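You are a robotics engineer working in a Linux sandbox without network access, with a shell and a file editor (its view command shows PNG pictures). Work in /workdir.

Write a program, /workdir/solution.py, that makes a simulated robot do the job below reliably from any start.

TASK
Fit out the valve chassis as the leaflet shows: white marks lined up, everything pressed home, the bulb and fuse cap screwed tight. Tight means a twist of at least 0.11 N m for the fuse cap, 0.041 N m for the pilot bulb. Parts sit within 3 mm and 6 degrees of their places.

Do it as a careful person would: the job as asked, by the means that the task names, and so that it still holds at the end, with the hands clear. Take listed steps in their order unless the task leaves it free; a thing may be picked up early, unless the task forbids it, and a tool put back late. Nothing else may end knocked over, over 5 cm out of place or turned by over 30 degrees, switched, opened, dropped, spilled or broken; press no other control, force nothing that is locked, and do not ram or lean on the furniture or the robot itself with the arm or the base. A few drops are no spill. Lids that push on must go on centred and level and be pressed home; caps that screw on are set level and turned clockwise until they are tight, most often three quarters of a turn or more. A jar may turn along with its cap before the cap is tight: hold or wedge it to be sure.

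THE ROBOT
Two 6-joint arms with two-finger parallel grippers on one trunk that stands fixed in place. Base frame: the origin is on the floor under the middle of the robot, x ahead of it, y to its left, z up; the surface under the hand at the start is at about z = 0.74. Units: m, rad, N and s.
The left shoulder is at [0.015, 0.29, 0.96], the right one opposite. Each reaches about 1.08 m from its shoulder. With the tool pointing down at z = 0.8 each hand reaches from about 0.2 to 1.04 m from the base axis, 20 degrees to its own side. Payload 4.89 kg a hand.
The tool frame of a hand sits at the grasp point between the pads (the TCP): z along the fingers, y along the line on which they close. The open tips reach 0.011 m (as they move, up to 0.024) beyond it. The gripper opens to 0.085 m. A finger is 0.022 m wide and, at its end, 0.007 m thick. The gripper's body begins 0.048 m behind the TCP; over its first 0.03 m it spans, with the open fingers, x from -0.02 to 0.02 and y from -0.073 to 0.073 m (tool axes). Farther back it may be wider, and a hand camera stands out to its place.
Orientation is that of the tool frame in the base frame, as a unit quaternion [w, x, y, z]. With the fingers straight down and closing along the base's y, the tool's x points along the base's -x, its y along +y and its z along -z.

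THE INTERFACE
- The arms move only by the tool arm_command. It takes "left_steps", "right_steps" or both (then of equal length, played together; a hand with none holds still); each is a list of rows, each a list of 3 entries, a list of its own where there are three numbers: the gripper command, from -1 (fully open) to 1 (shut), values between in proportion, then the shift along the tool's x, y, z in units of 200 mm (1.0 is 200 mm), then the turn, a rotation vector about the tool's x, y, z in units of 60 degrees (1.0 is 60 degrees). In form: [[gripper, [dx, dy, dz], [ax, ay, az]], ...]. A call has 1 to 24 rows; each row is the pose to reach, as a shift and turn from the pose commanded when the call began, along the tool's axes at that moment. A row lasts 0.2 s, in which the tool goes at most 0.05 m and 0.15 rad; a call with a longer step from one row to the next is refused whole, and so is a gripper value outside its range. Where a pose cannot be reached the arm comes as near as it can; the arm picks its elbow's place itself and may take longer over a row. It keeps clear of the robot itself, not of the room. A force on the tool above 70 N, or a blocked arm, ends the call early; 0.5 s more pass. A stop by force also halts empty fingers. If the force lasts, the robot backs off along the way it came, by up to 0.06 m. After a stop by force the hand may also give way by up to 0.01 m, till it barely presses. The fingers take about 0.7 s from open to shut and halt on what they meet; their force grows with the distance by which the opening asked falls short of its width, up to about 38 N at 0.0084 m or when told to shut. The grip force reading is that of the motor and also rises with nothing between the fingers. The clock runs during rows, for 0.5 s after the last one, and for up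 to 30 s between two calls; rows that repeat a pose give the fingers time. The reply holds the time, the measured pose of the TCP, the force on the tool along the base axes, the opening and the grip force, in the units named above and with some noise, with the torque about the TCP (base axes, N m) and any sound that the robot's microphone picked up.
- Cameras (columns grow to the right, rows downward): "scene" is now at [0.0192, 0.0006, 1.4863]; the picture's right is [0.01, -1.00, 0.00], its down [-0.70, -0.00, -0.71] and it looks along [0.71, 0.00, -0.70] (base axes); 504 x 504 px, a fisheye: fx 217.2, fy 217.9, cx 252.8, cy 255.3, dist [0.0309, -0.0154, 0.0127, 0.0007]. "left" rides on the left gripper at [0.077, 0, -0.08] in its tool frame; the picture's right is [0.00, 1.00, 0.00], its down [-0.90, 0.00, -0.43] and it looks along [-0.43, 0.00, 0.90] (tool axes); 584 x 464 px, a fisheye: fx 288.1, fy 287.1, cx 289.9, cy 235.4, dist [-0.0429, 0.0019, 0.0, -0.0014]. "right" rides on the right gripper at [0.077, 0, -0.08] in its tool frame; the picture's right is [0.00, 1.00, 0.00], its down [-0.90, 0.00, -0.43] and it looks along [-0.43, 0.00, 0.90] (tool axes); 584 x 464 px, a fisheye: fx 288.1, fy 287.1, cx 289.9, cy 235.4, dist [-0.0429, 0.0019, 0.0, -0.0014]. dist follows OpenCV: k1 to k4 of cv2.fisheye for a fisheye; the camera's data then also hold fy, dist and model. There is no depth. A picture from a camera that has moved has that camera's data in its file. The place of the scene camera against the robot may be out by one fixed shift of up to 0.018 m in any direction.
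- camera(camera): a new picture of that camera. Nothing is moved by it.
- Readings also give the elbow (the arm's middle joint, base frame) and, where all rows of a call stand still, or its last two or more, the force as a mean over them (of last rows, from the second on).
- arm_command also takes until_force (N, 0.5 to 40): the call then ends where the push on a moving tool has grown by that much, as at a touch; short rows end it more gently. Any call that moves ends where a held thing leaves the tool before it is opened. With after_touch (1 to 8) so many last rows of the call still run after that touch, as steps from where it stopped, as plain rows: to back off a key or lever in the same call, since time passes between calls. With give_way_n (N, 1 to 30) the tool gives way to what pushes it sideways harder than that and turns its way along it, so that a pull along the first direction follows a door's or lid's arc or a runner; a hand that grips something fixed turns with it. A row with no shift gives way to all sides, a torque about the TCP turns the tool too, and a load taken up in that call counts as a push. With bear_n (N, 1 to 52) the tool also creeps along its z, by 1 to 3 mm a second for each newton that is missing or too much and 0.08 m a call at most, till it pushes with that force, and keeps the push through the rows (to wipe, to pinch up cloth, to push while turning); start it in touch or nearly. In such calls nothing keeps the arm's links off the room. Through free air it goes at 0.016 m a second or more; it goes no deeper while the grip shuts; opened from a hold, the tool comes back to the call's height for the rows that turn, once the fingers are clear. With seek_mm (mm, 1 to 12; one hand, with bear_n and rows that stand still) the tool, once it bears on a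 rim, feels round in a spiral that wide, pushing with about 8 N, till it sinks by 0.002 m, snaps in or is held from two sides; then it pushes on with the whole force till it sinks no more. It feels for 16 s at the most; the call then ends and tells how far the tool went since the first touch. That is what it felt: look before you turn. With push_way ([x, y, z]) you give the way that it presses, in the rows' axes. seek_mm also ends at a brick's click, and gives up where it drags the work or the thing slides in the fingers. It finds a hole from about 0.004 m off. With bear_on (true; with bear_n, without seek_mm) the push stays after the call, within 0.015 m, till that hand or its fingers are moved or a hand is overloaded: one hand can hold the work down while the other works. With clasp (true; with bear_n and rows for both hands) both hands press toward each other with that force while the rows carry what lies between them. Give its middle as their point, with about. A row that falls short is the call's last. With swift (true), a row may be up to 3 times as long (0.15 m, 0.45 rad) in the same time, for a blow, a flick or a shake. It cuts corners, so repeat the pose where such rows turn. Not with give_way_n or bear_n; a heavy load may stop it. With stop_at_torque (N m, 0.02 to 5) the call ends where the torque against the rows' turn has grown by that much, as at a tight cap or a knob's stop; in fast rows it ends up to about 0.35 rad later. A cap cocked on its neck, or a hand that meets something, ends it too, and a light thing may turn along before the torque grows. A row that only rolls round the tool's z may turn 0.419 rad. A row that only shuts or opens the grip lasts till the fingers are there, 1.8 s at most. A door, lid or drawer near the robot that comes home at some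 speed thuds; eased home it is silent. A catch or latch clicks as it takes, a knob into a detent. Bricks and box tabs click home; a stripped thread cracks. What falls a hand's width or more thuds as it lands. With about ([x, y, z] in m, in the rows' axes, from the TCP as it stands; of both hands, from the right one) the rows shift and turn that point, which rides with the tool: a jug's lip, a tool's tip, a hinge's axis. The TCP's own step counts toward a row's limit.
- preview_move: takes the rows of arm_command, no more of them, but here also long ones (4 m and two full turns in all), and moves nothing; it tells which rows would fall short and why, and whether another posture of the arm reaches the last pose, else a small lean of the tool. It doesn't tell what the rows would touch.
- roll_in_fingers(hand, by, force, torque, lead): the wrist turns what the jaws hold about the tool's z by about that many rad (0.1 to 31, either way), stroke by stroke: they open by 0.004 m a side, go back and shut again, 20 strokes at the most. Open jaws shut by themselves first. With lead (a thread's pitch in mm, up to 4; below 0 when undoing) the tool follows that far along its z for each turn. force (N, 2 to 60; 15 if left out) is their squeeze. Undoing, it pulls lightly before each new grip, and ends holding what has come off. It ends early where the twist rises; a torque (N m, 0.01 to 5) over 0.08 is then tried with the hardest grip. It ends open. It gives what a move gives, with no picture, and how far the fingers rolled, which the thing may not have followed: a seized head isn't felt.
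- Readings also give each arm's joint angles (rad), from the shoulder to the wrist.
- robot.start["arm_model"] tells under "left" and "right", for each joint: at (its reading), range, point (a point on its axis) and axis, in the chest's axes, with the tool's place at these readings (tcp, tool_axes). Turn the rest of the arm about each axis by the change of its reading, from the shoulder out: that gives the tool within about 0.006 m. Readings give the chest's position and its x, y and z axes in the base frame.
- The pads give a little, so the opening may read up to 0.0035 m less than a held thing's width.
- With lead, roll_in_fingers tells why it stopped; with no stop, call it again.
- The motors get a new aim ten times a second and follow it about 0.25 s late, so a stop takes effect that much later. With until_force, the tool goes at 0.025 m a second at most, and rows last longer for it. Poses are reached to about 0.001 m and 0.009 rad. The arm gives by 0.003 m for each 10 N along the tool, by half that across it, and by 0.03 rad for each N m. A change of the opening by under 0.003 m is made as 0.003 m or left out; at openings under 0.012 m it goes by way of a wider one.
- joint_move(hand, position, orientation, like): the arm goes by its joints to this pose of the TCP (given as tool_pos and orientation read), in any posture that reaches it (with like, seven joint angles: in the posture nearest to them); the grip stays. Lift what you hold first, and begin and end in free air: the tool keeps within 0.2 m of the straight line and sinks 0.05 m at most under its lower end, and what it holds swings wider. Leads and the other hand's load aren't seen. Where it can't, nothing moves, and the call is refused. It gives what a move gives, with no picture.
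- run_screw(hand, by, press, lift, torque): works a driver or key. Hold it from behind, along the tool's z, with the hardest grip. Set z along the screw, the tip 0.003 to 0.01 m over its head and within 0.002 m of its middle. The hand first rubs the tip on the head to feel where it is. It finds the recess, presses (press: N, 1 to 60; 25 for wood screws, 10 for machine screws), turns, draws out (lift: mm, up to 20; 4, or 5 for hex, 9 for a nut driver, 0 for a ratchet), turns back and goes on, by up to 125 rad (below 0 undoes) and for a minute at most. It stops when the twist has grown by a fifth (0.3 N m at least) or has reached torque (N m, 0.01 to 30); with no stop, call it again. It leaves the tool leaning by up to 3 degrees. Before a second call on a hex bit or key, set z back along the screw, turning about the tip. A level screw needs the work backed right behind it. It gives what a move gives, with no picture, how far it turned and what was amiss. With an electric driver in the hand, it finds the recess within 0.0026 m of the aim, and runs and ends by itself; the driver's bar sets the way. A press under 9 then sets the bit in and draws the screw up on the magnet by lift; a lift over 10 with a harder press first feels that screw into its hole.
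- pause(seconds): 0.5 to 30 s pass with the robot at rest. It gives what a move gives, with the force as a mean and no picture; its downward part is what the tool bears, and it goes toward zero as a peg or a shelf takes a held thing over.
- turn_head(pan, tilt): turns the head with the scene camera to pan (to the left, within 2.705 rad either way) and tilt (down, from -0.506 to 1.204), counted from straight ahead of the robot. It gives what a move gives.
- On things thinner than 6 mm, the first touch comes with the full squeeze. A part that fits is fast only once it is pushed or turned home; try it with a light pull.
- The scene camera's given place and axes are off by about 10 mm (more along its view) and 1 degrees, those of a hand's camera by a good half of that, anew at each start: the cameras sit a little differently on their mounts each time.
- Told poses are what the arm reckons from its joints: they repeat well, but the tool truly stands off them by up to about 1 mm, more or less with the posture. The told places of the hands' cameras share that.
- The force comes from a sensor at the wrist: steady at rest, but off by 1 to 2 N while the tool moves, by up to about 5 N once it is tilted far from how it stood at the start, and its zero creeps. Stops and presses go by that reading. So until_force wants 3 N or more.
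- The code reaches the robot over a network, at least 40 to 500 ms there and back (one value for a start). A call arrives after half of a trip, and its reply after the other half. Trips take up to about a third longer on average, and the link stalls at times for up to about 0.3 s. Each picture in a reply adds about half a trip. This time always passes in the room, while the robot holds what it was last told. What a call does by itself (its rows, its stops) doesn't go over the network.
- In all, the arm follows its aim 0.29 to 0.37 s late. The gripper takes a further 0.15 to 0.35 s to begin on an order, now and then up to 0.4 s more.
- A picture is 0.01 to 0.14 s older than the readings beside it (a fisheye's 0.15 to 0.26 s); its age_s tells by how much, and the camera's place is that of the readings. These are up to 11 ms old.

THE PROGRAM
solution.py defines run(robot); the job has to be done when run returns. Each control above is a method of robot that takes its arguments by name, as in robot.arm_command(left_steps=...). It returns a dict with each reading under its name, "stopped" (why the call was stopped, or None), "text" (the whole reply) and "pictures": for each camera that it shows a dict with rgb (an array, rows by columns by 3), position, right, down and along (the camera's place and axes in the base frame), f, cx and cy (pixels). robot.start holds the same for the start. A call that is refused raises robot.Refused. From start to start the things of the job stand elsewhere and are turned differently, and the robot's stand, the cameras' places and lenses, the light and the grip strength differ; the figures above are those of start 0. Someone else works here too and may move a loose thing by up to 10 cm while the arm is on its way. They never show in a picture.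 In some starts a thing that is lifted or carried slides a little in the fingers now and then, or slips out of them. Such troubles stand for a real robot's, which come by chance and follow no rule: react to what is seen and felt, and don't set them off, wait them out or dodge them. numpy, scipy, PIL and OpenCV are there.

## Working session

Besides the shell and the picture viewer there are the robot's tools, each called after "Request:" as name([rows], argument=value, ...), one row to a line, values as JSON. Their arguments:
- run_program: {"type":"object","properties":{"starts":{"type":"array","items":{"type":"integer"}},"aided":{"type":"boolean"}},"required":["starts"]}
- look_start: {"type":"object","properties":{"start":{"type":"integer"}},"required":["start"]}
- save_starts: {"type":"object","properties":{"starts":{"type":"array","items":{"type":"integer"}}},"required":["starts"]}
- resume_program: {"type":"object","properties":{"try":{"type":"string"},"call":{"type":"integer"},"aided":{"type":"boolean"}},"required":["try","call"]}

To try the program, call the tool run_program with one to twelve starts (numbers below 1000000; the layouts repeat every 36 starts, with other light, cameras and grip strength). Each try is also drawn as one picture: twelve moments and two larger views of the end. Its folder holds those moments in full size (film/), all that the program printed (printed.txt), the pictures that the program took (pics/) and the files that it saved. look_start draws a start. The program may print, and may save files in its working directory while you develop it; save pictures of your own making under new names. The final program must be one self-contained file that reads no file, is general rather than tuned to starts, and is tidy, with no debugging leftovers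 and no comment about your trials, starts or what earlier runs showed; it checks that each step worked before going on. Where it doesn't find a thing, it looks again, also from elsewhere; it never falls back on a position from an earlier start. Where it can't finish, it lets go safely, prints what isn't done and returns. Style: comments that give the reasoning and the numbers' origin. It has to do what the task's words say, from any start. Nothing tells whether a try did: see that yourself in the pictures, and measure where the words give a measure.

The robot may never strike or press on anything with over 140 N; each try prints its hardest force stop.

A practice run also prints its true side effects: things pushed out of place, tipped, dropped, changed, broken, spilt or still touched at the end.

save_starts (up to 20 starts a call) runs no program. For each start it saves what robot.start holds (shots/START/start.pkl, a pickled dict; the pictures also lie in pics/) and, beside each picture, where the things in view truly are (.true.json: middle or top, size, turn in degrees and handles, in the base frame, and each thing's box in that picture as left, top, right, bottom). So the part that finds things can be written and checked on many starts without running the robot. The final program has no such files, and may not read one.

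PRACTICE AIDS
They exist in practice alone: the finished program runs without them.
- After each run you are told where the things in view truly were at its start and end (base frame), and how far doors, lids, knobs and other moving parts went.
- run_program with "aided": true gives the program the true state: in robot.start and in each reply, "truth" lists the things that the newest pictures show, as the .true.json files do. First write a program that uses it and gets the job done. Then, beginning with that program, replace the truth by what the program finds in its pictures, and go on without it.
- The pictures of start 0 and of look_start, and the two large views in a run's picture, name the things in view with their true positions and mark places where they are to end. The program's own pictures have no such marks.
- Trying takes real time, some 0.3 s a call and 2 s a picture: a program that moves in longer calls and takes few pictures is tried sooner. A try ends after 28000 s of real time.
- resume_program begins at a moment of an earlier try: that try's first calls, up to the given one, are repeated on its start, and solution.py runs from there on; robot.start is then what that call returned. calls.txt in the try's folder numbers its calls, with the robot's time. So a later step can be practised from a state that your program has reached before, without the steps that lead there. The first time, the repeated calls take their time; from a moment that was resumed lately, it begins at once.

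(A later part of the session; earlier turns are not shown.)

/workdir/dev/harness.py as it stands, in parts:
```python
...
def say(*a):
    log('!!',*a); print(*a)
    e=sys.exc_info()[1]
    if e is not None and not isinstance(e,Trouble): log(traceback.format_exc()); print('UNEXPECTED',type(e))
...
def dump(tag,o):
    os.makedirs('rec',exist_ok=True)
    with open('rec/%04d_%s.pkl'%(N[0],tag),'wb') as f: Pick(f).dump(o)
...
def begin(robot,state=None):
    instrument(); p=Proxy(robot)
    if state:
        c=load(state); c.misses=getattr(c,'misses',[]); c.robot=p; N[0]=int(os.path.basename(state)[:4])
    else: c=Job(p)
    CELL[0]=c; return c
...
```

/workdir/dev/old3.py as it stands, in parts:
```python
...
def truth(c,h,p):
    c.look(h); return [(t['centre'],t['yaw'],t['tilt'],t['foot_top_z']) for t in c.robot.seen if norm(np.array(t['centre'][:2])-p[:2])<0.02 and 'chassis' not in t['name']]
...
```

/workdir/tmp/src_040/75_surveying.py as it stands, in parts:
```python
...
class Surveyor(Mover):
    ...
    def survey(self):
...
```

```bash
cd /workdir; cat > solution.py <<'E'
import sys; sys.path.insert(0,'/workdir/dev')
from harness import *
def run(robot):
    c=begin(robot)
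    try: c.survey()
    except Trouble as e: say('STOPPED',e)
    dump('state',c); dump('truth',list(c.robot.truth.values()))
E
cat src/50_finding.py
```

```text
class Ground:
    """A map of the bench in 2 mm cells: the height of what a part can rest on."""
    CORNER, CELL, SIZE = np.array([0.25, -0.85]), 2 * MM, (480, 850)

    def __init__(self, things):
        self.height = np.full(self.SIZE, BENCH_TOP, np.float32)
        self.known = np.zeros(self.SIZE, np.uint8)
        solids = [(thing.T @ solid.T, solid) for thing in things for solid in thing.shape.solids
                  if thing.name in ("bench", "rack", "board", "chassis")]
        for T, solid in sorted(solids, key=lambda s: s[0][2, 3] + s[1].half[2]):
            # A little smaller than it is, so that a part beside it isn't taken to rest on it.
            rim = level(np.arange(12) * 30 * DEG) + Z if solid.radii else CORNERS[[1, 5, 7, 3]]
            rim = place(T, rim * np.maximum(solid.half - [2 * MM, 2 * MM, 0], 0))
            outline = np.rint((rim[:, :2] - self.CORNER) / self.CELL).astype(np.int32)[:, ::-1]
            cv2.fillConvexPoly(self.height, outline, float(rim[0, 2]))
            cv2.fillConvexPoly(self.known, outline, 1)

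    def under(self, points):
        cell = np.rint((points[..., :2] - self.CORNER) / self.CELL).astype(int)
        return self.height[cell[..., 0].clip(0, self.SIZE[0] - 1), cell[..., 1].clip(0, self.SIZE[1] - 1)]

    def on_chassis(self, points):
        return self.under(points) > BENCH_TOP + (DECK - 5) * MM

    def chart(self, sights, colours, lift, every, near=None):
        """Mean evidence for any of some materials at a height over each few cells, and the places of those cells."""
        rows, columns = np.mgrid[:self.SIZE[0]:every, :self.SIZE[1]:every]
        points = np.dstack([np.dstack([rows, columns]) * self.CELL + self.CORNER, self.height[rows, columns] + lift])
        wanted = self.known[rows, columns] > 0
        if near is not None:
            wanted &= norm(points[..., :2] - near[0][:2]) < near[1]
        total, count = np.zeros((2, wanted.sum()))
        for sight in sights:
            p = place(inv(sight.view.camera), points[wanted]).astype(np.float32)
            shows, odds = sight.evidence(p, np.array([[COLOUR[name]] for name in colours.split()]))
            weight = shows * np.minimum(0.3 / norm(p), 1) ** 2
            total, count = total + weight * odds.max(0), count + weight
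        chart = np.full(rows.shape, -1.0)
        chart[wanted] = (total - 0.2) / (count + 0.2)
        return chart, points


class Clue(NamedTuple):
    """How to start looking for a thing: a patch of these colours, this far along it and of this radius (mm)."""
    colours: str
    along: float
    radius: float


# In the order of search: large and plainly coloured things first, so that their pixels are
# accounted for before smaller things of like colour are looked for.
CLUES = {
    "capacitor": Clue("blue", 55, 16), "coil": Clue("copper", 49, 16), "rectifier": Clue("red", 22, 16),
    "small valve": Clue("yellow", 22, 14), "can": Clue("silver", 40, 19), "output valve": Clue("black", 22, 16),
    "tuning knob": Clue("ivory brass", 9, 16), "hood": Clue("lacquer maroon", 17, 10),
    "small knob": Clue("brown brass", 9, 12), "bulb": Clue("opal", 17, 6), "fuse cap": Clue("black", 10, 10),
    "fuse": Clue("steel", 22, 3),
}
FURNITURE = {"chassis": Clue("deck", 40, 90), "rack": Clue("wood", 20, 90), "board": Clue("wood", 16, 90),
             "leaflet": Clue("paper", 0, 60)}


def peaks(chart, points, width, count):
    smooth = ndimage.gaussian_filter(chart, width / 2)
    top = (smooth == ndimage.maximum_filter(smooth, int(2 * width) + 3)) & (smooth > -0.6)
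    return points[top][np.argsort(-smooth[top])[:count]]


def find_bench(views):
    """The bench top: the smallest rectangle round the large blue patches."""
    sights = [Sight(v, [ENDLESS_BENCH]) for v in views]
    for sight in sights:
        sight.material[sight.material == COLOUR["bench"]] = COLOUR["room"]
    chart, points = Ground([ENDLESS_BENCH]).chart(sights, "bench", 0.0, 3)
    patches, _ = ndimage.label(ndimage.binary_opening(ndimage.gaussian_filter(chart, 1) > -0.5, iterations=2))
    if not patches.any():
        return None
    sizes = np.bincount(patches[patches > 0])
    bench = points[sizes[patches] > 0.1 * sizes.max()]
    centre, size, angle = cv2.minAreaRect(bench[:, :2].astype(np.float32))
    x, y = np.array(size) / 2 / MM
    return Thing("bench", Shape(box("bench", (-x, x), (-y, y), (-30, 0))),
                 pose([*centre, BENCH_TOP], turn(Z * angle * DEG)))


ENDLESS_BENCH = Thing("bench", Shape(box("bench", (-500, 2000), (-2000, 2000), (-300, 0))), pose(Z * BENCH_TOP))


def upright(x):
    """Pose on the bench from x, y and heading."""
    return pose(np.insert(x[..., :2], 2, BENCH_TOP, -1), turn(x[..., 2:3] * Z))


def find_furniture(sights, ground, name):
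    """The best upright pose of a large thing, or None."""
    shape, clue = SHAPES[name], FURNITURE[name]

    # The leaflet is read from the robot's side; the square boards repeat each quarter turn.
    headings = np.arange(*{"leaflet": (-45, 46), "chassis": (0, 360)}.get(name, (0, 90)), 15) * DEG
    chart, points = ground.chart(sights, clue.colours, clue.along * MM, 5)
    starts = []
    for spot in peaks(chart, points, clue.radius / 10, 4):
        wide = 0.21 if name == "leaflet" else 0.03
        xs = np.stack(grid(*(c + np.arange(-wide, wide + MM, 0.03) for c in spot[:2]), headings), 1)
        values = merit(sights, shape, upright(xs), 400)
        starts += [xs[i] for i in np.argsort(-values)[:2]]
        starts.append(starts[-2] + [0, 0, np.pi * (name == "chassis")])
    found = [climb(lambda x: merit(sights, shape, upright(x), 500), x, [0.02, 0.02, 0.12], 5) for x in starts]
    if not found:
        return None
    x = found[np.argmax(merit(sights, shape, upright(np.array(found)), 2000))]
    # The sockets repeat each 62 mm along the chassis, so a pose that is one socket off fits rather well too.
    steps = (0, -0.062, 0.062) if name == "chassis" else (0,)
    found = upright(np.array([climb(lambda x: merit(sights, shape, upright(x), 2000), x + step * level(x[2]),
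                                    [0.006, 0.006, 0.04], 6) for step in steps]))
    T = found[np.argmax(merit(sights, shape, found, 3000))]
    return Thing(name, shape, T) if likeness(sights, shape, T)[0] > 0.2 else None


UPRIGHT = np.cos(13 * DEG)  # nothing comes to rest at a smaller lean than this


def swung(name, T, x):
    """The part at T, shifted by x[:3] and turned about its clue by a heading, a pitch and a roll."""
    pivot = pose(Z * CLUES[name].along * MM)
    T = T @ pivot
    across = unit(np.cross(Z, T[..., :3, 2] + 1e-9 * X))
    R = turn(x[..., 3:4] * Z) @ turn(x[..., 4:5] * across) @ T[..., :3, :3] @ turn(x[..., 5:6] * Z)
    return pose(T[..., :3, 3] + x[..., :3], R) @ inv(pivot)


def headroom(name, ground, T):
    """How far the part could be let down before it meets the ground."""
    points = place(T, SHAPES[name].hull)
    return (points[..., 2] - ground.under(points)).min(-1)


def rested(name, ground, T):
    return pose(np.multiply.outer(-headroom(name, ground, T), Z)) @ T


def lies_plainly(name, ground, T):
    """Whether the part stands on an end, or lies flat on the ground, rather than leaning on something."""
    return abs(T[2, 2]) > UPRIGHT or abs(T[2, 2]) < 0.12 and abs(headroom(name, ground, T)) < 3 * MM


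def slopes(name, T):
    """Whether a plainly lying part may have a slope: a plug has, for its base and its body differ in width."""
    return KINDS[name].pins > 0 and abs(T[2, 2]) < 0.9


def settled(name, ground, T):
    """A part that lies plainly, made exactly level or upright and let down: the pictures tell that less well."""
    if not slopes(name, T):
        slope = np.arcsin(np.clip(T[2, 2], -1, 1))
        T = swung(name, T, np.eye(6)[4] * (slope - np.round(T[2, 2]) * np.pi / 2))
    # What stands lower than the ground may stand in a hole.
    return rested(name, ground, T) if 0 < headroom(name, ground, T) < 4 * MM or abs(T[2, 2]) < 0.9 else T


def fitness(sights, ground, name, T, samples, plainly):
    """The merit of each pose, less what speaks against a part's coming to rest so."""
    shape = SHAPES[name]
    worth = merit(sights, shape, T, samples)
    if plainly:
        # Things come to lie with their weight low: each 0.4 mm of height costs a hundredth of the merit.
        doubt = (T[:, 2, 3] + 0.45 * length_of(name) * T[:, 2, 2]) / 0.04 * (np.abs(T[:, 2, 2]) < 0.99).all()
    else:
        points = place(T, shape.skin[0][:100])
        doubt = 4 * np.mean(points[..., 2] < ground.under(points) - MM, 1)
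    return worth - np.abs(worth).max() * doubt


def adjusted(sights, ground, name, T, scale, samples, plainly):
    """The pose near T whose colours fit the sights best; if plainly, one that lies low on the ground."""
    T = settled(name, ground, T) if plainly else T
    tilted, reach = abs(T[2, 2]) < 0.99, (CLUES[name].radius / 4 + 1) * MM
    spread = scale * np.array([reach, reach, reach * (not plainly), 0.2, 0.15, 0.15 * (name == "coil")])
    spread[3:5] *= [tilted or name == "coil", slopes(name, T) or not plainly]

    def poses(x):
        return rested(name, ground, swung(name, T, x)) if plainly and tilted else swung(name, T, x)

    return poses(climb(lambda x: fitness(sights, ground, name, poses(x), samples, plainly), np.zeros(6), spread,
                       5 if plainly else 7, 36))


class Find(NamedTuple):
    """A part's pose, with what speaks for it."""
    T: np.ndarray
    like: float  # see likeness
    pixels: float
    around: float  # see halo
    support: float  # the share of its outline that lies on edges
    chance: float  # how likely a part is to come to rest so

    @property
    def worth(self):
        return self.like - 0.7 * max(self.around + 0.5, 0)

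    def rank(self, name):
        radius = CLUES[name].radius
        if self.worth < 0.5 or self.pixels < 8 * radius:
            return 0.0
        return ((self.like - 0.4 * self.around) * min(self.pixels, 400 * radius) ** 0.25
                * (0.3 + self.support) * self.chance
                * (0.7 if name == "fuse cap" and self.T[2, 2] < -0.9 else 1.0))


def weighed(sights, name, T, support=0.0, chance=1.0):
    return Find(T, *likeness(sights, SHAPES[name], T), halo(sights, SHAPES[name], T), support, chance)


def sharpened(sights, ground, name, T):
    """The pose near T that fits the part's edges; T itself where they are unclear."""
    plainly, pivot = lies_plainly(name, ground, T), pose(Z * length_of(name) / 2)
    T = settled(name, ground, T) if plainly else T

    def changed(x):
        return pose(x[:3] + (T @ pivot)[:3, 3], turn(x[3:]) @ T[:3, :3]) @ inv(pivot)

    tilt = 0.1 if not plainly else 0.02 if slopes(name, T) else 1e-3
    near = [t for t in sights[0].things if t.name not in ("bench", "hand", "link") and t.gap(T[:3, 3], 0.15) < 0.15]
    spread = [1.5 * MM, 1.5 * MM, (0.2 if plainly else 1.5) * MM, tilt, tilt, 0.05]
    fit = fit_edges([s.view for s in sights], SHAPES[name], lambda x, view: (view.camera, changed(x)),
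                    spread, 1, (4, 2.5, 1.5), 2 * MM, near)
    support = fit.support.mean()
    T = changed(fit.x) if support > 0.4 else T
    # What leans needs a prop above its lowest point, though that may be a part that isn't found yet.
    points = place(T, SHAPES[name].hull)
    propped = any(t.gap(points[points[:, 2] > points[:, 2].min() + 0.01], 0.01).min(initial=1) < 3 * MM for t in near)
    return weighed(sights, name, T, support, 1.0 if plainly else 0.85 if propped else 0.65)


def slid_to_edges(sights, ground, name, find):
    """A shadow passes for a plug's black base, so a lying plug's edges are also tried farther along its axis."""
    if not slopes(name, find.T) or find.support > 0.6:
        return find
    shifts = np.array([-15, -10, -5, 5, 10, 15]) * MM
    return best_of(name, [find] + [sharpened(sights, ground, name, find.T @ pose(Z * s)) for s in shifts]) or find


def best_at(sights, ground, name, spot):
    """The likeliest pose of a part whose clue is at the spot, or None."""
    shape, clue, finds = SHAPES[name], CLUES[name], []

    def attitudes(pitches, lifts=(0,)):
        pitch, heading, lift, along = grid(pitches, np.arange(0, 360, 22.5), lifts, [1, 0.6, 1.4])
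        return (pose(spot + np.outer(lift, Z)) @ spin(Z, heading * DEG) @ spin(Y, pitch * DEG)
                @ pose(-np.outer(along * clue.along * MM, Z)))

    plain = rested(name, ground, attitudes([90, 0, 180]))
    if KINDS[name].pins and ground.under(spot) > BENCH_TOP + 0.01:
        # It may also stand with its pins in one of the rack's holes.
        plain = np.vstack([plain, pose(-Z * KINDS[name].pins * MM) @ rested(name, ground, attitudes([0]))])
    for tries, plainly in ((plain, True), (attitudes([30, 50, 70, 110, 130], (0, 0.01)), False)):
        values, along = fitness(sights, ground, name, tries, 150, plainly), tries[:, :3, 2]
        for _ in range(3):
            best = values.argmax()
            values[along @ along[best] > 0.6] = -np.inf
            T = adjusted(sights, ground, name, tries[best], 1, 200, plainly)
            if likeness(sights, shape, T)[0] < 0.3:
                break
            finds.append(sharpened(sights, ground, name, adjusted(sights, ground, name, T, 0.4, 600, plainly)))
        if plainly and best_of(name, finds):
            finds.append(slid_to_edges(sights, ground, name, best_of(name, finds)))
    # The chassis's own fittings have the colours of many a part, so there the edges have to fit as well.
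    least = 0.4 * ground.on_chassis(spot)
    return best_of(name, [find for find in finds if find.support >= least and has_room(name, find.T, sights[0].things)])


def best_of(name, finds):
    return max((find for find in finds if find and find.rank(name) > 0), key=lambda find: find.rank(name), default=None)


def fuse_in_well(sights, ground):
    """The fuse is thin and dull, so it is first looked for in its board's well, at each quarter turn of the board."""
    finds = []
    for board in (thing for thing in sights[0].things if thing.name == "board"):
        for T in board.T @ spin(Z, np.arange(4) * 90 * DEG) @ pose(FUSE_WELL):
            near = nearest(sights, T[:3, 3])
            if near:
                finds.append(sharpened(near, ground, "fuse", adjusted(near, ground, "fuse", T, 0.7, 600, True)))
    return best_of("fuse", finds)


def nearest(sights, spot):
    return sorted((s for s in sights if s.faces(spot)), key=lambda s: norm(s.eye - spot))[:4]


def has_room(name, T, things):
    """Two things can't be in one place. Pins and the board are left out, as holes and wells aren't in the shapes.

    The fuse is as thin as a knob's shaft, so its axis is tested in place of its skin."""
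    skin = SHAPES[name].skin[0][:200]
    points, depth = (skin * Z, 1.5 * MM) if name == "fuse" else (skin[skin[:, 2] > KINDS[name].pins * MM], 3 * MM)
    return not any(np.mean(t.gap(place(T, points), 0.0) < -depth) > 0.05 for t in things if t.name != "board")


def find_parts(sights, ground, name, count, near, also_on_chassis):
    """Up to count parts of this kind. Each is entered in the sights, so that nothing is found twice."""
    size = CLUES[name].radius * MM
    every, found, best = 1 if size < 8 * MM else 2, [], {}
    while len(found) < count:
        find = fuse_in_well(sights, ground) if name == "fuse" else None
        if find is None:
            # Of a can that stands on the bench little shows but its upper end.
            for colours, lift in [(CLUES[name].colours, size)] + [("sheen", length_of(name))] * (name == "can"):
                chart, points = ground.chart(sights, colours, lift, every, near)
                spots = peaks(chart, points, size / (every * ground.CELL), 2 * (count - len(found)) + 4)
                for spot in spots[also_on_chassis | ~ground.on_chassis(spots)] - Z * (lift - size):
                    if tuple(spot) not in best and nearest(sights, spot):
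                        best[tuple(spot)] = best_at(nearest(sights, spot), ground, name, spot)
            find = best_of(name, best.values())
        if find is None:
            break
        found.append(Thing(name, SHAPES[name], find.T))
        for sight in sights:
            sight.add(found[-1], 1.5 * MM)
        # A part just found changes what is left to explain around it.
        best = {spot: find for spot, find in best.items() if found[-1].gap(np.array(spot), 1.0) > length_of(name)}
    return found


def moved(T, x):
    """A standing thing's pose, shifted by x[:3] and turned about its own upright by x[3]."""
    return pose(x[..., :3]) @ T @ spin(Z, x[..., 3])


def fitted_upright(views, thing, things, spread=(0.003, 0.003, 1e-5, 0.03), slide=3):
    """A standing thing's pose by its edges, and the share of them that the views bear out."""
    fit = fit_edges(views, thing.shape, lambda x, view: (view.camera, moved(thing.T, x)), spread, slide,
                    others=[t for t in things if t is not thing and t.name != "bench"])
    return moved(thing.T, fit.x), fit.support.mean()


def calibrate(views, chassis):
    """The true mount of one hand's camera, and the chassis as that arm reckons it, from rolled views.

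    A camera may sit 15 mm off its told place, which is some 20 pixels here: so the first slide is long."""
    mount, T = inv(views[0].tool) @ views[0].camera, chassis.T
    for slide, reaches in ((28, (8, 6)), (8, (5, 3)), (2, (3, 2, 1.5))):
        fit = fit_edges(views, chassis.shape, lambda x, view: (view.tool @ mount @ nudge(x[4:]), moved(T, x)),
                        [0.006, 0.006, 0.0001, 0.03] + [0.006] * 3 + [0.01] * 3, slide, reaches)
        mount, T = mount @ nudge(fit.x[4:]), moved(T, fit.x)
    return mount, T, fit.support
```

Request:
run_program(starts=[24,25,28,29,30,32,33,34,35], aided=true)

```text
start 24: the program ran to its end; ended at 114 s after 64 calls; force stops 0; side effects: none; picture: runs/041_start24/film.png
truly, at the start (base frame, m): valve chassis middle [0.818, -0.071, 0.787], turned 91.0 degrees; long fuse middle [0.693, -0.354, 0.76], turned -78.0 degrees; rectifier valve middle [0.604, 0.137, 0.758], turned -126.0 degrees; smoothing capacitor middle [0.883, 0.249, 0.755], turned 91.0 degrees; output valve middle [0.834, 0.391, 0.755], turned 75.0 degrees; output valve middle [0.604, 0.087, 0.755], turned -125.0 degrees; small valve middle [0.952, 0.145, 0.754], turned 168.0 degrees; small valve middle [0.618, 0.429, 0.754], turned -148.0 degrees; small valve middle [0.593, 0.339, 0.754], turned 49.0 degrees; coil module middle [0.592, 0.004, 0.756], turned -159.0 degrees; coil module middle [0.609, 0.254, 0.756], turned -83.0 degrees; screening can middle [0.693, -0.283, 0.759], turned 65.0 degrees; screening can middle [0.827, -0.526, 0.759], turned 56.0 degrees; screening can middle [0.588, -0.314, 0.759], turned 104.0 degrees; pilot bulb middle [0.543, -0.39, 0.746], turned -86.0 degrees; fuse cap middle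 [0.558, -0.112, 0.75], turned -65.0 degrees
truly, at the end (base frame, m): valve chassis middle [0.818, -0.071, 0.787], turned 91.0 degrees; long fuse middle [0.693, -0.354, 0.76], turned -78.0 degrees; rectifier valve middle [0.604, 0.137, 0.758], turned -126.0 degrees; smoothing capacitor middle [0.883, 0.249, 0.755], turned 91.0 degrees; output valve middle [0.834, 0.391, 0.755], turned 75.0 degrees; output valve middle [0.604, 0.087, 0.755], turned -125.0 degrees; small valve middle [0.952, 0.145, 0.754], turned 168.0 degrees; small valve middle [0.593, 0.339, 0.754], turned 49.0 degrees; coil module middle [0.592, 0.004, 0.756], turned -159.0 degrees; coil module middle [0.609, 0.254, 0.756], turned -83.0 degrees; screening can middle [0.693, -0.283, 0.759], turned 65.0 degrees; screening can middle [0.827, -0.526, 0.759], turned 56.0 degrees; screening can middle [0.588, -0.314, 0.759], turned 104.0 degrees; fuse cap middle [0.558, -0.112, 0.75], turned -65.0 degrees; bulb hood middle [0.759, -0.433, 0.766], turned -77.0 degrees; small knob middle [0.561, -0.246, 0.749], turned -171.0 degrees

start 25: the program ran to its end; ended at 83 s after 50 calls; force stops 0; side effects: none; picture: runs/041_start25/film.png
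truly, at the start (base frame, m): valve chassis middle [0.642, -0.094, 0.787], turned -172.0 degrees; long fuse middle [0.557, -0.268, 0.76], turned -90.0 degrees; rectifier valve middle [0.78, 0.268, 0.758], turned 81.0 degrees; smoothing capacitor middle [0.614, 0.072, 0.756], turned -4.0 degrees; output valve middle [0.454, 0.369, 0.755], turned -37.0 degrees; output valve middle [0.792, 0.389, 0.755], turned 158.0 degrees; small valve middle [0.495, 0.148, 0.754], turned 60.0 degrees; small valve middle [0.489, 0.078, 0.754], turned 63.0 degrees; small valve middle [0.658, 0.445, 0.754], turned -31.0 degrees; coil module middle [0.763, 0.13, 0.756], turned 138.0 degrees; coil module middle [0.479, 0.25, 0.756], turned 103.0 degrees; screening can middle [0.758, -0.253, 0.759], turned -2.0 degrees; screening can middle [0.771, -0.442, 0.759], turned 94.0 degrees; screening can middle [0.482, -0.31, 0.758], turned -129.0 degrees; pilot bulb middle [0.565, -0.476, 0.746], turned 82.0 degrees; fuse cap middle [0.493, -0.357, 0.75], turned 177.0 degrees
truly, at the end (base frame, m): valve chassis middle [0.642, -0.094, 0.787], turned -172.0 degrees; long fuse middle [0.557, -0.268, 0.76], turned -90.0 degrees; rectifier valve middle [0.78, 0.268, 0.758], turned 81.0 degrees; smoothing capacitor middle [0.614, 0.072, 0.756], turned -4.0 degrees; output valve middle [0.454, 0.369, 0.755], turned -37.0 degrees; output valve middle [0.792, 0.389, 0.755], turned 158.0 degrees; small valve middle [0.495, 0.148, 0.754], turned 60.0 degrees; small valve middle [0.489, 0.078, 0.754], turned 63.0 degrees; coil module middle [0.763, 0.13, 0.756], turned 138.0 degrees; coil module middle [0.479, 0.25, 0.756], turned 103.0 degrees; screening can middle [0.758, -0.253, 0.759],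 turned -2.0 degrees; screening can middle [0.771, -0.442, 0.759], turned 94.0 degrees; screening can middle [0.482, -0.31, 0.758], turned -129.0 degrees; fuse cap middle [0.493, -0.357, 0.75], turned 177.0 degrees; bulb hood middle [0.772, -0.323, 0.75], turned -41.0 degrees; small knob middle [0.56, -0.349, 0.765], turned 157.0 degrees

start 28: the program ran to its end; ended at 88 s after 52 calls; force stops 0; side effects: none; picture: runs/041_start28/film.png
truly, at the start (base frame, m): valve chassis middle [0.833, 0.08, 0.787], turned -90.0 degrees; long fuse middle [0.758, -0.181, 0.76], turned -91.0 degrees; rectifier valve middle [0.796, 0.266, 0.785], turned -33.0 degrees; smoothing capacitor middle [0.947, 0.281, 0.756], turned -46.0 degrees; output valve middle [0.948, 0.355, 0.755], turned 152.0 degrees; output valve middle [0.977, 0.123, 0.755], turned 147.0 degrees; small valve middle [1.081, 0.369, 0.754], turned 10.0 degrees; small valve middle [0.674, 0.308, 0.754], turned -144.0 degrees; small valve middle [0.657, 0.076, 0.754], turned -108.0 degrees; coil module middle [0.695, 0.201, 0.756], turned 100.0 degrees; coil module middle [0.653, 0.412, 0.756], turned -124.0 degrees; screening can middle [0.888, -0.245, 0.775], turned -36.0 degrees; screening can middle [0.963, -0.171, 0.759], turned 138.0 degrees; screening can middle [0.89, -0.346, 0.775], turned -120.0 degrees; pilot bulb middle [0.799, -0.391, 0.746], turned 87.0 degrees; fuse cap middle [0.681, -0.309, 0.75], turned 170.0 degrees
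truly, at the end (base frame, m): valve chassis middle [0.833, 0.08, 0.787], turned -90.0 degrees; rectifier valve middle [0.796, 0.266, 0.785], turned -33.0 degrees; smoothing capacitor middle [0.947, 0.281, 0.756], turned -46.0 degrees; output valve middle [0.948, 0.355, 0.755], turned 152.0 degrees; output valve middle [0.977, 0.123, 0.755], turned 147.0 degrees; small valve middle [1.081, 0.369, 0.754], turned 10.0 degrees; small valve middle [0.674, 0.308, 0.754], turned -144.0 degrees; small valve middle [0.657, 0.076, 0.754], turned -108.0 degrees; coil module middle [0.695, 0.201, 0.756], turned 100.0 degrees; coil module middle [0.653, 0.412, 0.756], turned -124.0 degrees; screening can middle [0.888, -0.245, 0.775], turned -36.0 degrees; screening can middle [0.963, -0.171, 0.759], turned 138.0 degrees; screening can middle [0.89, -0.346, 0.775], turned -120.0 degrees; pilot bulb middle [0.799, -0.391, 0.746], turned 87.0 degrees; fuse cap middle [0.681, -0.309, 0.75], turned 170.0 degrees; bulb hood middle [0.671, -0.2, 0.75], turned -50.0 degrees

start 29: the program ran to its end; ended at 66 s after 50 calls; force stops 0; side effects: none; picture: runs/041_start29/film.png
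truly, at the start (base frame, m): valve chassis middle [0.834, -0.035, 0.787], turned -178.0 degrees; long fuse middle [0.757, -0.218, 0.76], turned -90.0 degrees; rectifier valve middle [1.05, 0.443, 0.758], turned 157.0 degrees; smoothing capacitor middle [0.938, 0.162, 0.756], turned -136.0 degrees; output valve middle [0.785, 0.139, 0.755], turned 128.0 degrees; output valve middle [0.67, 0.476, 0.755], turned -114.0 degrees; small valve middle [0.969, 0.35, 0.754], turned -24.0 degrees; small valve middle [0.85, 0.493, 0.754], turned 66.0 degrees; small valve middle [0.662, 0.211, 0.754], turned -85.0 degrees; coil module middle [0.665, 0.288, 0.756], turned 24.0 degrees; coil module middle [0.669, 0.143, 0.756], turned 70.0 degrees; screening can middle [0.904, -0.352, 0.775], turned -3.0 degrees; screening can middle [0.833, -0.239, 0.775], turned -125.0 degrees; screening can middle [0.673, -0.378, 0.759], turned 114.0 degrees; pilot bulb middle [0.912, -0.169, 0.746], turned -172.0 degrees; fuse cap middle [0.816, -0.404, 0.75], turned 48.0 degrees
truly, at the end (base frame, m): valve chassis middle [0.834, -0.035, 0.787], turned -178.0 degrees; rectifier valve middle [1.05, 0.443, 0.758], turned 157.0 degrees; smoothing capacitor middle [0.938, 0.162, 0.756], turned -136.0 degrees; output valve middle [0.785, 0.139, 0.755], turned 128.0 degrees; output valve middle [0.67, 0.476, 0.755], turned -114.0 degrees; small valve middle [0.969, 0.35, 0.754], turned -24.0 degrees; small valve middle [0.85, 0.493, 0.754], turned 66.0 degrees; coil module middle [0.665, 0.288, 0.756], turned 24.0 degrees; coil module middle [0.669, 0.143, 0.756], turned 70.0 degrees; screening can middle [0.904, -0.352, 0.775], turned -3.0 degrees; screening can middle [0.833, -0.239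, 0.775], turned -125.0 degrees; screening can middle [0.673, -0.378, 0.759], turned 114.0 degrees; pilot bulb middle [0.912, -0.169, 0.746], turned -172.0 degrees; fuse cap middle [0.816, -0.404, 0.75], turned 48.0 degrees; bulb hood middle [0.901, -0.427, 0.75], turned -37.0 degrees; small knob middle [0.98, -0.225, 0.749], turned -47.0 degrees

start 30: the program ran to its end; ended at 66 s after 42 calls; force stops 0; side effects: none; picture: runs/041_start30/film.png
truly, at the start (base frame, m): valve chassis middle [0.733, 0.03, 0.787], turned -90.0 degrees; long fuse middle [0.64, -0.206, 0.76], turned -89.0 degrees; rectifier valve middle [0.854, 0.426, 0.758], turned 36.0 degrees; smoothing capacitor middle [0.563, 0.07, 0.756], turned -106.0 degrees; output valve middle [0.564, 0.247, 0.755], turned -43.0 degrees; output valve middle [0.893, 0.299, 0.755], turned 110.0 degrees; small valve middle [0.945, 0.428, 0.754], turned -116.0 degrees; small valve middle [0.642, 0.224, 0.754], turned -99.0 degrees; small valve middle [0.626, 0.5, 0.754], turned -83.0 degrees; coil module middle [0.889, 0.151, 0.756], turned -24.0 degrees; coil module middle [0.567, 0.388, 0.756], turned -31.0 degrees; screening can middle [0.623, -0.308, 0.775], turned -135.0 degrees; screening can middle [0.692, -0.427, 0.759], turned -16.0 degrees; screening can middle [0.85, -0.401, 0.759], turned 76.0 degrees; pilot bulb middle [0.831, -0.179, 0.746], turned 26.0 degrees; fuse cap middle [0.585, -0.388, 0.75], turned 24.0 degrees
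truly, at the end (base frame, m): valve chassis middle [0.733, 0.03, 0.787], turned -90.0 degrees; long fuse middle [0.64, -0.206, 0.76], turned -89.0 degrees; rectifier valve middle [0.854, 0.426, 0.758], turned 36.0 degrees; smoothing capacitor middle [0.563, 0.07, 0.756], turned -106.0 degrees; output valve middle [0.564, 0.247, 0.755], turned -43.0 degrees; output valve middle [0.893, 0.299, 0.755], turned 110.0 degrees; small valve middle [0.945, 0.428, 0.754], turned -116.0 degrees; small valve middle [0.642, 0.224, 0.754], turned -99.0 degrees; coil module middle [0.889, 0.151, 0.756], turned -24.0 degrees; coil module middle [0.567, 0.388, 0.756], turned -31.0 degrees; screening can middle [0.623, -0.308, 0.775], turned -135.0 degrees; screening can middle [0.692, -0.427, 0.759], turned -16.0 degrees; screening can middle [0.85, -0.401, 0.759], turned 76.0 degrees; pilot bulb middle [0.831, -0.179, 0.746], turned 26.0 degrees; fuse cap middle [0.585, -0.388, 0.75], turned 24.0 degrees; bulb hood middle [0.791, -0.403, 0.75], turned -30.0 degrees
STOPPED the left camera's pictures don't fit the chassis

start 32: the program ran to its end; ended at 77 s after 50 calls; force stops 0; side effects: none; picture: runs/041_start32/film.png
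truly, at the start (base frame, m): valve chassis middle [0.632, 0.007, 0.787], turned 94.0 degrees; long fuse middle [0.557, -0.218, 0.76], turned -90.0 degrees; rectifier valve middle [0.479, 0.382, 0.758], turned -97.0 degrees; smoothing capacitor middle [0.479, 0.125, 0.756], turned 105.0 degrees; output valve middle [0.846, 0.454, 0.755], turned 90.0 degrees; output valve middle [0.765, 0.247, 0.755], turned -22.0 degrees; small valve middle [0.777, 0.383, 0.754], turned 143.0 degrees; small valve middle [0.565, 0.22, 0.754], turned 66.0 degrees; small valve middle [0.595, 0.488, 0.754], turned 7.0 degrees; coil module middle [0.474, 0.288, 0.756], turned 22.0 degrees; coil module middle [0.47, 0.189, 0.756], turned -27.0 degrees; screening can middle [0.567, -0.32, 0.775], turned -152.0 degrees; screening can middle [0.499, -0.242, 0.759], turned -90.0 degrees; screening can middle [0.642, -0.327, 0.775], turned 146.0 degrees; pilot bulb middle [0.619, -0.466, 0.746], turned -44.0 degrees; fuse cap middle [0.785, -0.309, 0.75], turned 166.0 degrees
truly, at the end (base frame, m): valve chassis middle [0.632, 0.007, 0.787], turned 94.0 degrees; long fuse middle [0.557, -0.218, 0.76], turned -90.0 degrees; rectifier valve middle [0.479, 0.382, 0.758], turned -97.0 degrees; smoothing capacitor middle [0.479, 0.125, 0.756], turned 105.0 degrees; output valve middle [0.846, 0.454, 0.755], turned 90.0 degrees; output valve middle [0.765, 0.247, 0.755], turned -22.0 degrees; small valve middle [0.777, 0.383, 0.754], turned 143.0 degrees; small valve middle [0.565, 0.22, 0.754], turned 66.0 degrees; small valve middle [0.595, 0.488, 0.754], turned 7.0 degrees; coil module middle [0.474, 0.288, 0.756], turned 22.0 degrees; coil module middle [0.47, 0.189, 0.756], turned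 -27.0 degrees; screening can middle [0.567, -0.32, 0.775], turned -152.0 degrees; screening can middle [0.499, -0.242, 0.759], turned -90.0 degrees; screening can middle [0.642, -0.327, 0.775], turned 146.0 degrees; fuse cap middle [0.785, -0.309, 0.75], turned 166.0 degrees; bulb hood middle [0.767, -0.269, 0.75], turned -35.0 degrees

start 33: the program ran to its end; ended at 76 s after 50 calls; force stops 0; side effects: none; picture: runs/041_start33/film.png
truly, at the start (base frame, m): valve chassis middle [0.663, -0.087, 0.787], turned 20.0 degrees; long fuse middle [0.607, -0.368, 0.76], turned -90.0 degrees; rectifier valve middle [0.524, 0.301, 0.758], turned 121.0 degrees; smoothing capacitor middle [0.673, 0.128, 0.788], turned -150.0 degrees; output valve middle [0.525, 0.119, 0.755], turned -38.0 degrees; output valve middle [0.838, 0.342, 0.755], turned -106.0 degrees; small valve middle [0.672, 0.363, 0.754], turned 21.0 degrees; small valve middle [0.516, 0.226, 0.754], turned 47.0 degrees; small valve middle [0.61, 0.251, 0.784], turned 170.0 degrees; coil module middle [0.931, 0.212, 0.756], turned 94.0 degrees; coil module middle [0.841, 0.125, 0.756], turned 54.0 degrees; screening can middle [0.742, -0.457, 0.775], turned 85.0 degrees; screening can middle [0.71, -0.274, 0.759], turned 18.0 degrees; screening can middle [0.803, -0.52, 0.759], turned -135.0 degrees; pilot bulb middle [0.705, -0.575, 0.746], turned 145.0 degrees; fuse cap middle [0.808, -0.463, 0.75], turned -41.0 degrees
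truly, at the end (base frame, m): valve chassis middle [0.663, -0.087, 0.787], turned 20.0 degrees; rectifier valve middle [0.524, 0.301, 0.758], turned 121.0 degrees; smoothing capacitor middle [0.673, 0.128, 0.788], turned -150.0 degrees; output valve middle [0.525, 0.119, 0.755], turned -38.0 degrees; output valve middle [0.838, 0.342, 0.755], turned -106.0 degrees; small valve middle [0.672, 0.363, 0.754], turned 21.0 degrees; small valve middle [0.516, 0.226, 0.754], turned 47.0 degrees; small valve middle [0.61, 0.251, 0.784], turned 170.0 degrees; coil module middle [0.931, 0.212, 0.756], turned 94.0 degrees; coil module middle [0.841, 0.125, 0.756], turned 54.0 degrees; screening can middle [0.742, -0.457, 0.775], turned 85.0 degrees; screening can middle [0.71, -0.274, 0.759], turned 18.0 degrees; screening can middle [0.803, -0.52, 0.759], turned -135.0 degrees; fuse cap middle [0.808, -0.463, 0.75], turned -41.0 degrees; bulb hood middle [0.704, -0.355, 0.766], turned 124.0 degrees; small knob middle [0.507, -0.385, 0.749], turned -38.0 degrees

start 34: the program ran to its end; ended at 66 s after 50 calls; force stops 0; side effects: none; picture: runs/041_start34/film.png
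truly, at the start (base frame, m): valve chassis middle [0.633, -0.07, 0.787], turned -90.0 degrees; long fuse middle [0.607, -0.292, 0.76], turned -103.0 degrees; rectifier valve middle [0.823, 0.318, 0.758], turned 29.0 degrees; smoothing capacitor middle [0.448, -0.076, 0.756], turned -10.0 degrees; output valve middle [0.615, 0.39, 0.755], turned 6.0 degrees; output valve middle [0.739, 0.213, 0.755], turned 165.0 degrees; small valve middle [0.449, 0.217, 0.754], turned -128.0 degrees; small valve middle [0.487, 0.379, 0.754], turned 59.0 degrees; small valve middle [0.793, 0.102, 0.754], turned 152.0 degrees; coil module middle [0.623, 0.24, 0.784], turned -90.0 degrees; coil module middle [0.489, 0.031, 0.756], turned -108.0 degrees; screening can middle [0.65, -0.506, 0.759], turned 62.0 degrees; screening can middle [0.728, -0.41, 0.775], turned -46.0 degrees; screening can middle [0.804, -0.389, 0.759], turned 136.0 degrees; pilot bulb middle [0.771, -0.111, 0.746], turned 21.0 degrees; fuse cap middle [0.639, -0.425, 0.766], turned 59.0 degrees
truly, at the end (base frame, m): valve chassis middle [0.633, -0.07, 0.787], turned -90.0 degrees; long fuse middle [0.607, -0.292, 0.76], turned -103.0 degrees; rectifier valve middle [0.823, 0.318, 0.758], turned 29.0 degrees; smoothing capacitor middle [0.448, -0.076, 0.756], turned -10.0 degrees; output valve middle [0.615, 0.39, 0.755], turned 6.0 degrees; output valve middle [0.739, 0.213, 0.755], turned 165.0 degrees; small valve middle [0.449, 0.217, 0.754], turned -128.0 degrees; small valve middle [0.487, 0.379, 0.754], turned 59.0 degrees; small valve middle [0.793, 0.102, 0.754], turned 152.0 degrees; coil module middle [0.623, 0.24, 0.784], turned -90.0 degrees; coil module middle [0.489, 0.031, 0.756],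 turned -108.0 degrees; screening can middle [0.65, -0.506, 0.759], turned 62.0 degrees; screening can middle [0.728, -0.41, 0.775], turned -46.0 degrees; screening can middle [0.804, -0.389, 0.759], turned 136.0 degrees; pilot bulb middle [0.771, -0.111, 0.746], turned 21.0 degrees; fuse cap middle [0.639, -0.425, 0.766], turned 59.0 degrees

start 35: the program ran to its end; ended at 70 s after 50 calls; force stops 0; side effects: none; picture: runs/041_start35/film.png
truly, at the start (base frame, m): valve chassis middle [0.683, -0.12, 0.787], turned -90.0 degrees; long fuse middle [0.607, -0.368, 0.76], turned -90.0 degrees; rectifier valve middle [0.828, 0.346, 0.758], turned 75.0 degrees; smoothing capacitor middle [0.826, 0.154, 0.756], turned 57.0 degrees; output valve middle [0.826, 0.081, 0.755], turned -95.0 degrees; output valve middle [0.893, 0.17, 0.755], turned 15.0 degrees; small valve middle [0.657, 0.362, 0.754], turned 41.0 degrees; small valve middle [0.828, -0.189, 0.754], turned -70.0 degrees; small valve middle [0.524, -0.093, 0.754], turned 112.0 degrees; coil module middle [0.525, 0.307, 0.756], turned -30.0 degrees; coil module middle [0.53, 0.122, 0.756], turned -130.0 degrees; screening can middle [0.817, -0.453, 0.759], turned 144.0 degrees; screening can middle [0.595, -0.571, 0.759], turned -126.0 degrees; screening can middle [0.73, -0.406, 0.775], turned -1.0 degrees; pilot bulb middle [0.497, -0.304, 0.746], turned -139.0 degrees; fuse cap middle [0.548, -0.378, 0.75], turned -87.0 degrees
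truly, at the end (base frame, m): valve chassis middle [0.683, -0.12, 0.787], turned -90.0 degrees; rectifier valve middle [0.828, 0.346, 0.758], turned 75.0 degrees; smoothing capacitor middle [0.826, 0.154, 0.756], turned 57.0 degrees; output valve middle [0.826, 0.081, 0.755], turned -95.0 degrees; output valve middle [0.893, 0.17, 0.755], turned 15.0 degrees; small valve middle [0.657, 0.362, 0.754], turned 41.0 degrees; small valve middle [0.828, -0.189, 0.754], turned -70.0 degrees; small valve middle [0.524, -0.093, 0.754], turned 112.0 degrees; coil module middle [0.525, 0.307, 0.756], turned -30.0 degrees; coil module middle [0.53, 0.122, 0.756], turned -130.0 degrees; screening can middle [0.817, -0.453, 0.759], turned 144.0 degrees; screening can middle [0.595, -0.571, 0.759], turned -126.0 degrees; screening can middle [0.73, -0.406, 0.775], turned -1.0 degrees; bulb hood middle [0.804, -0.37, 0.75], turned -177.0 degrees; small knob middle [0.622, -0.412, 0.765], turned -117.0 degrees; small knob middle [0.543, -0.213, 0.749], turned 137.0 degrees
```

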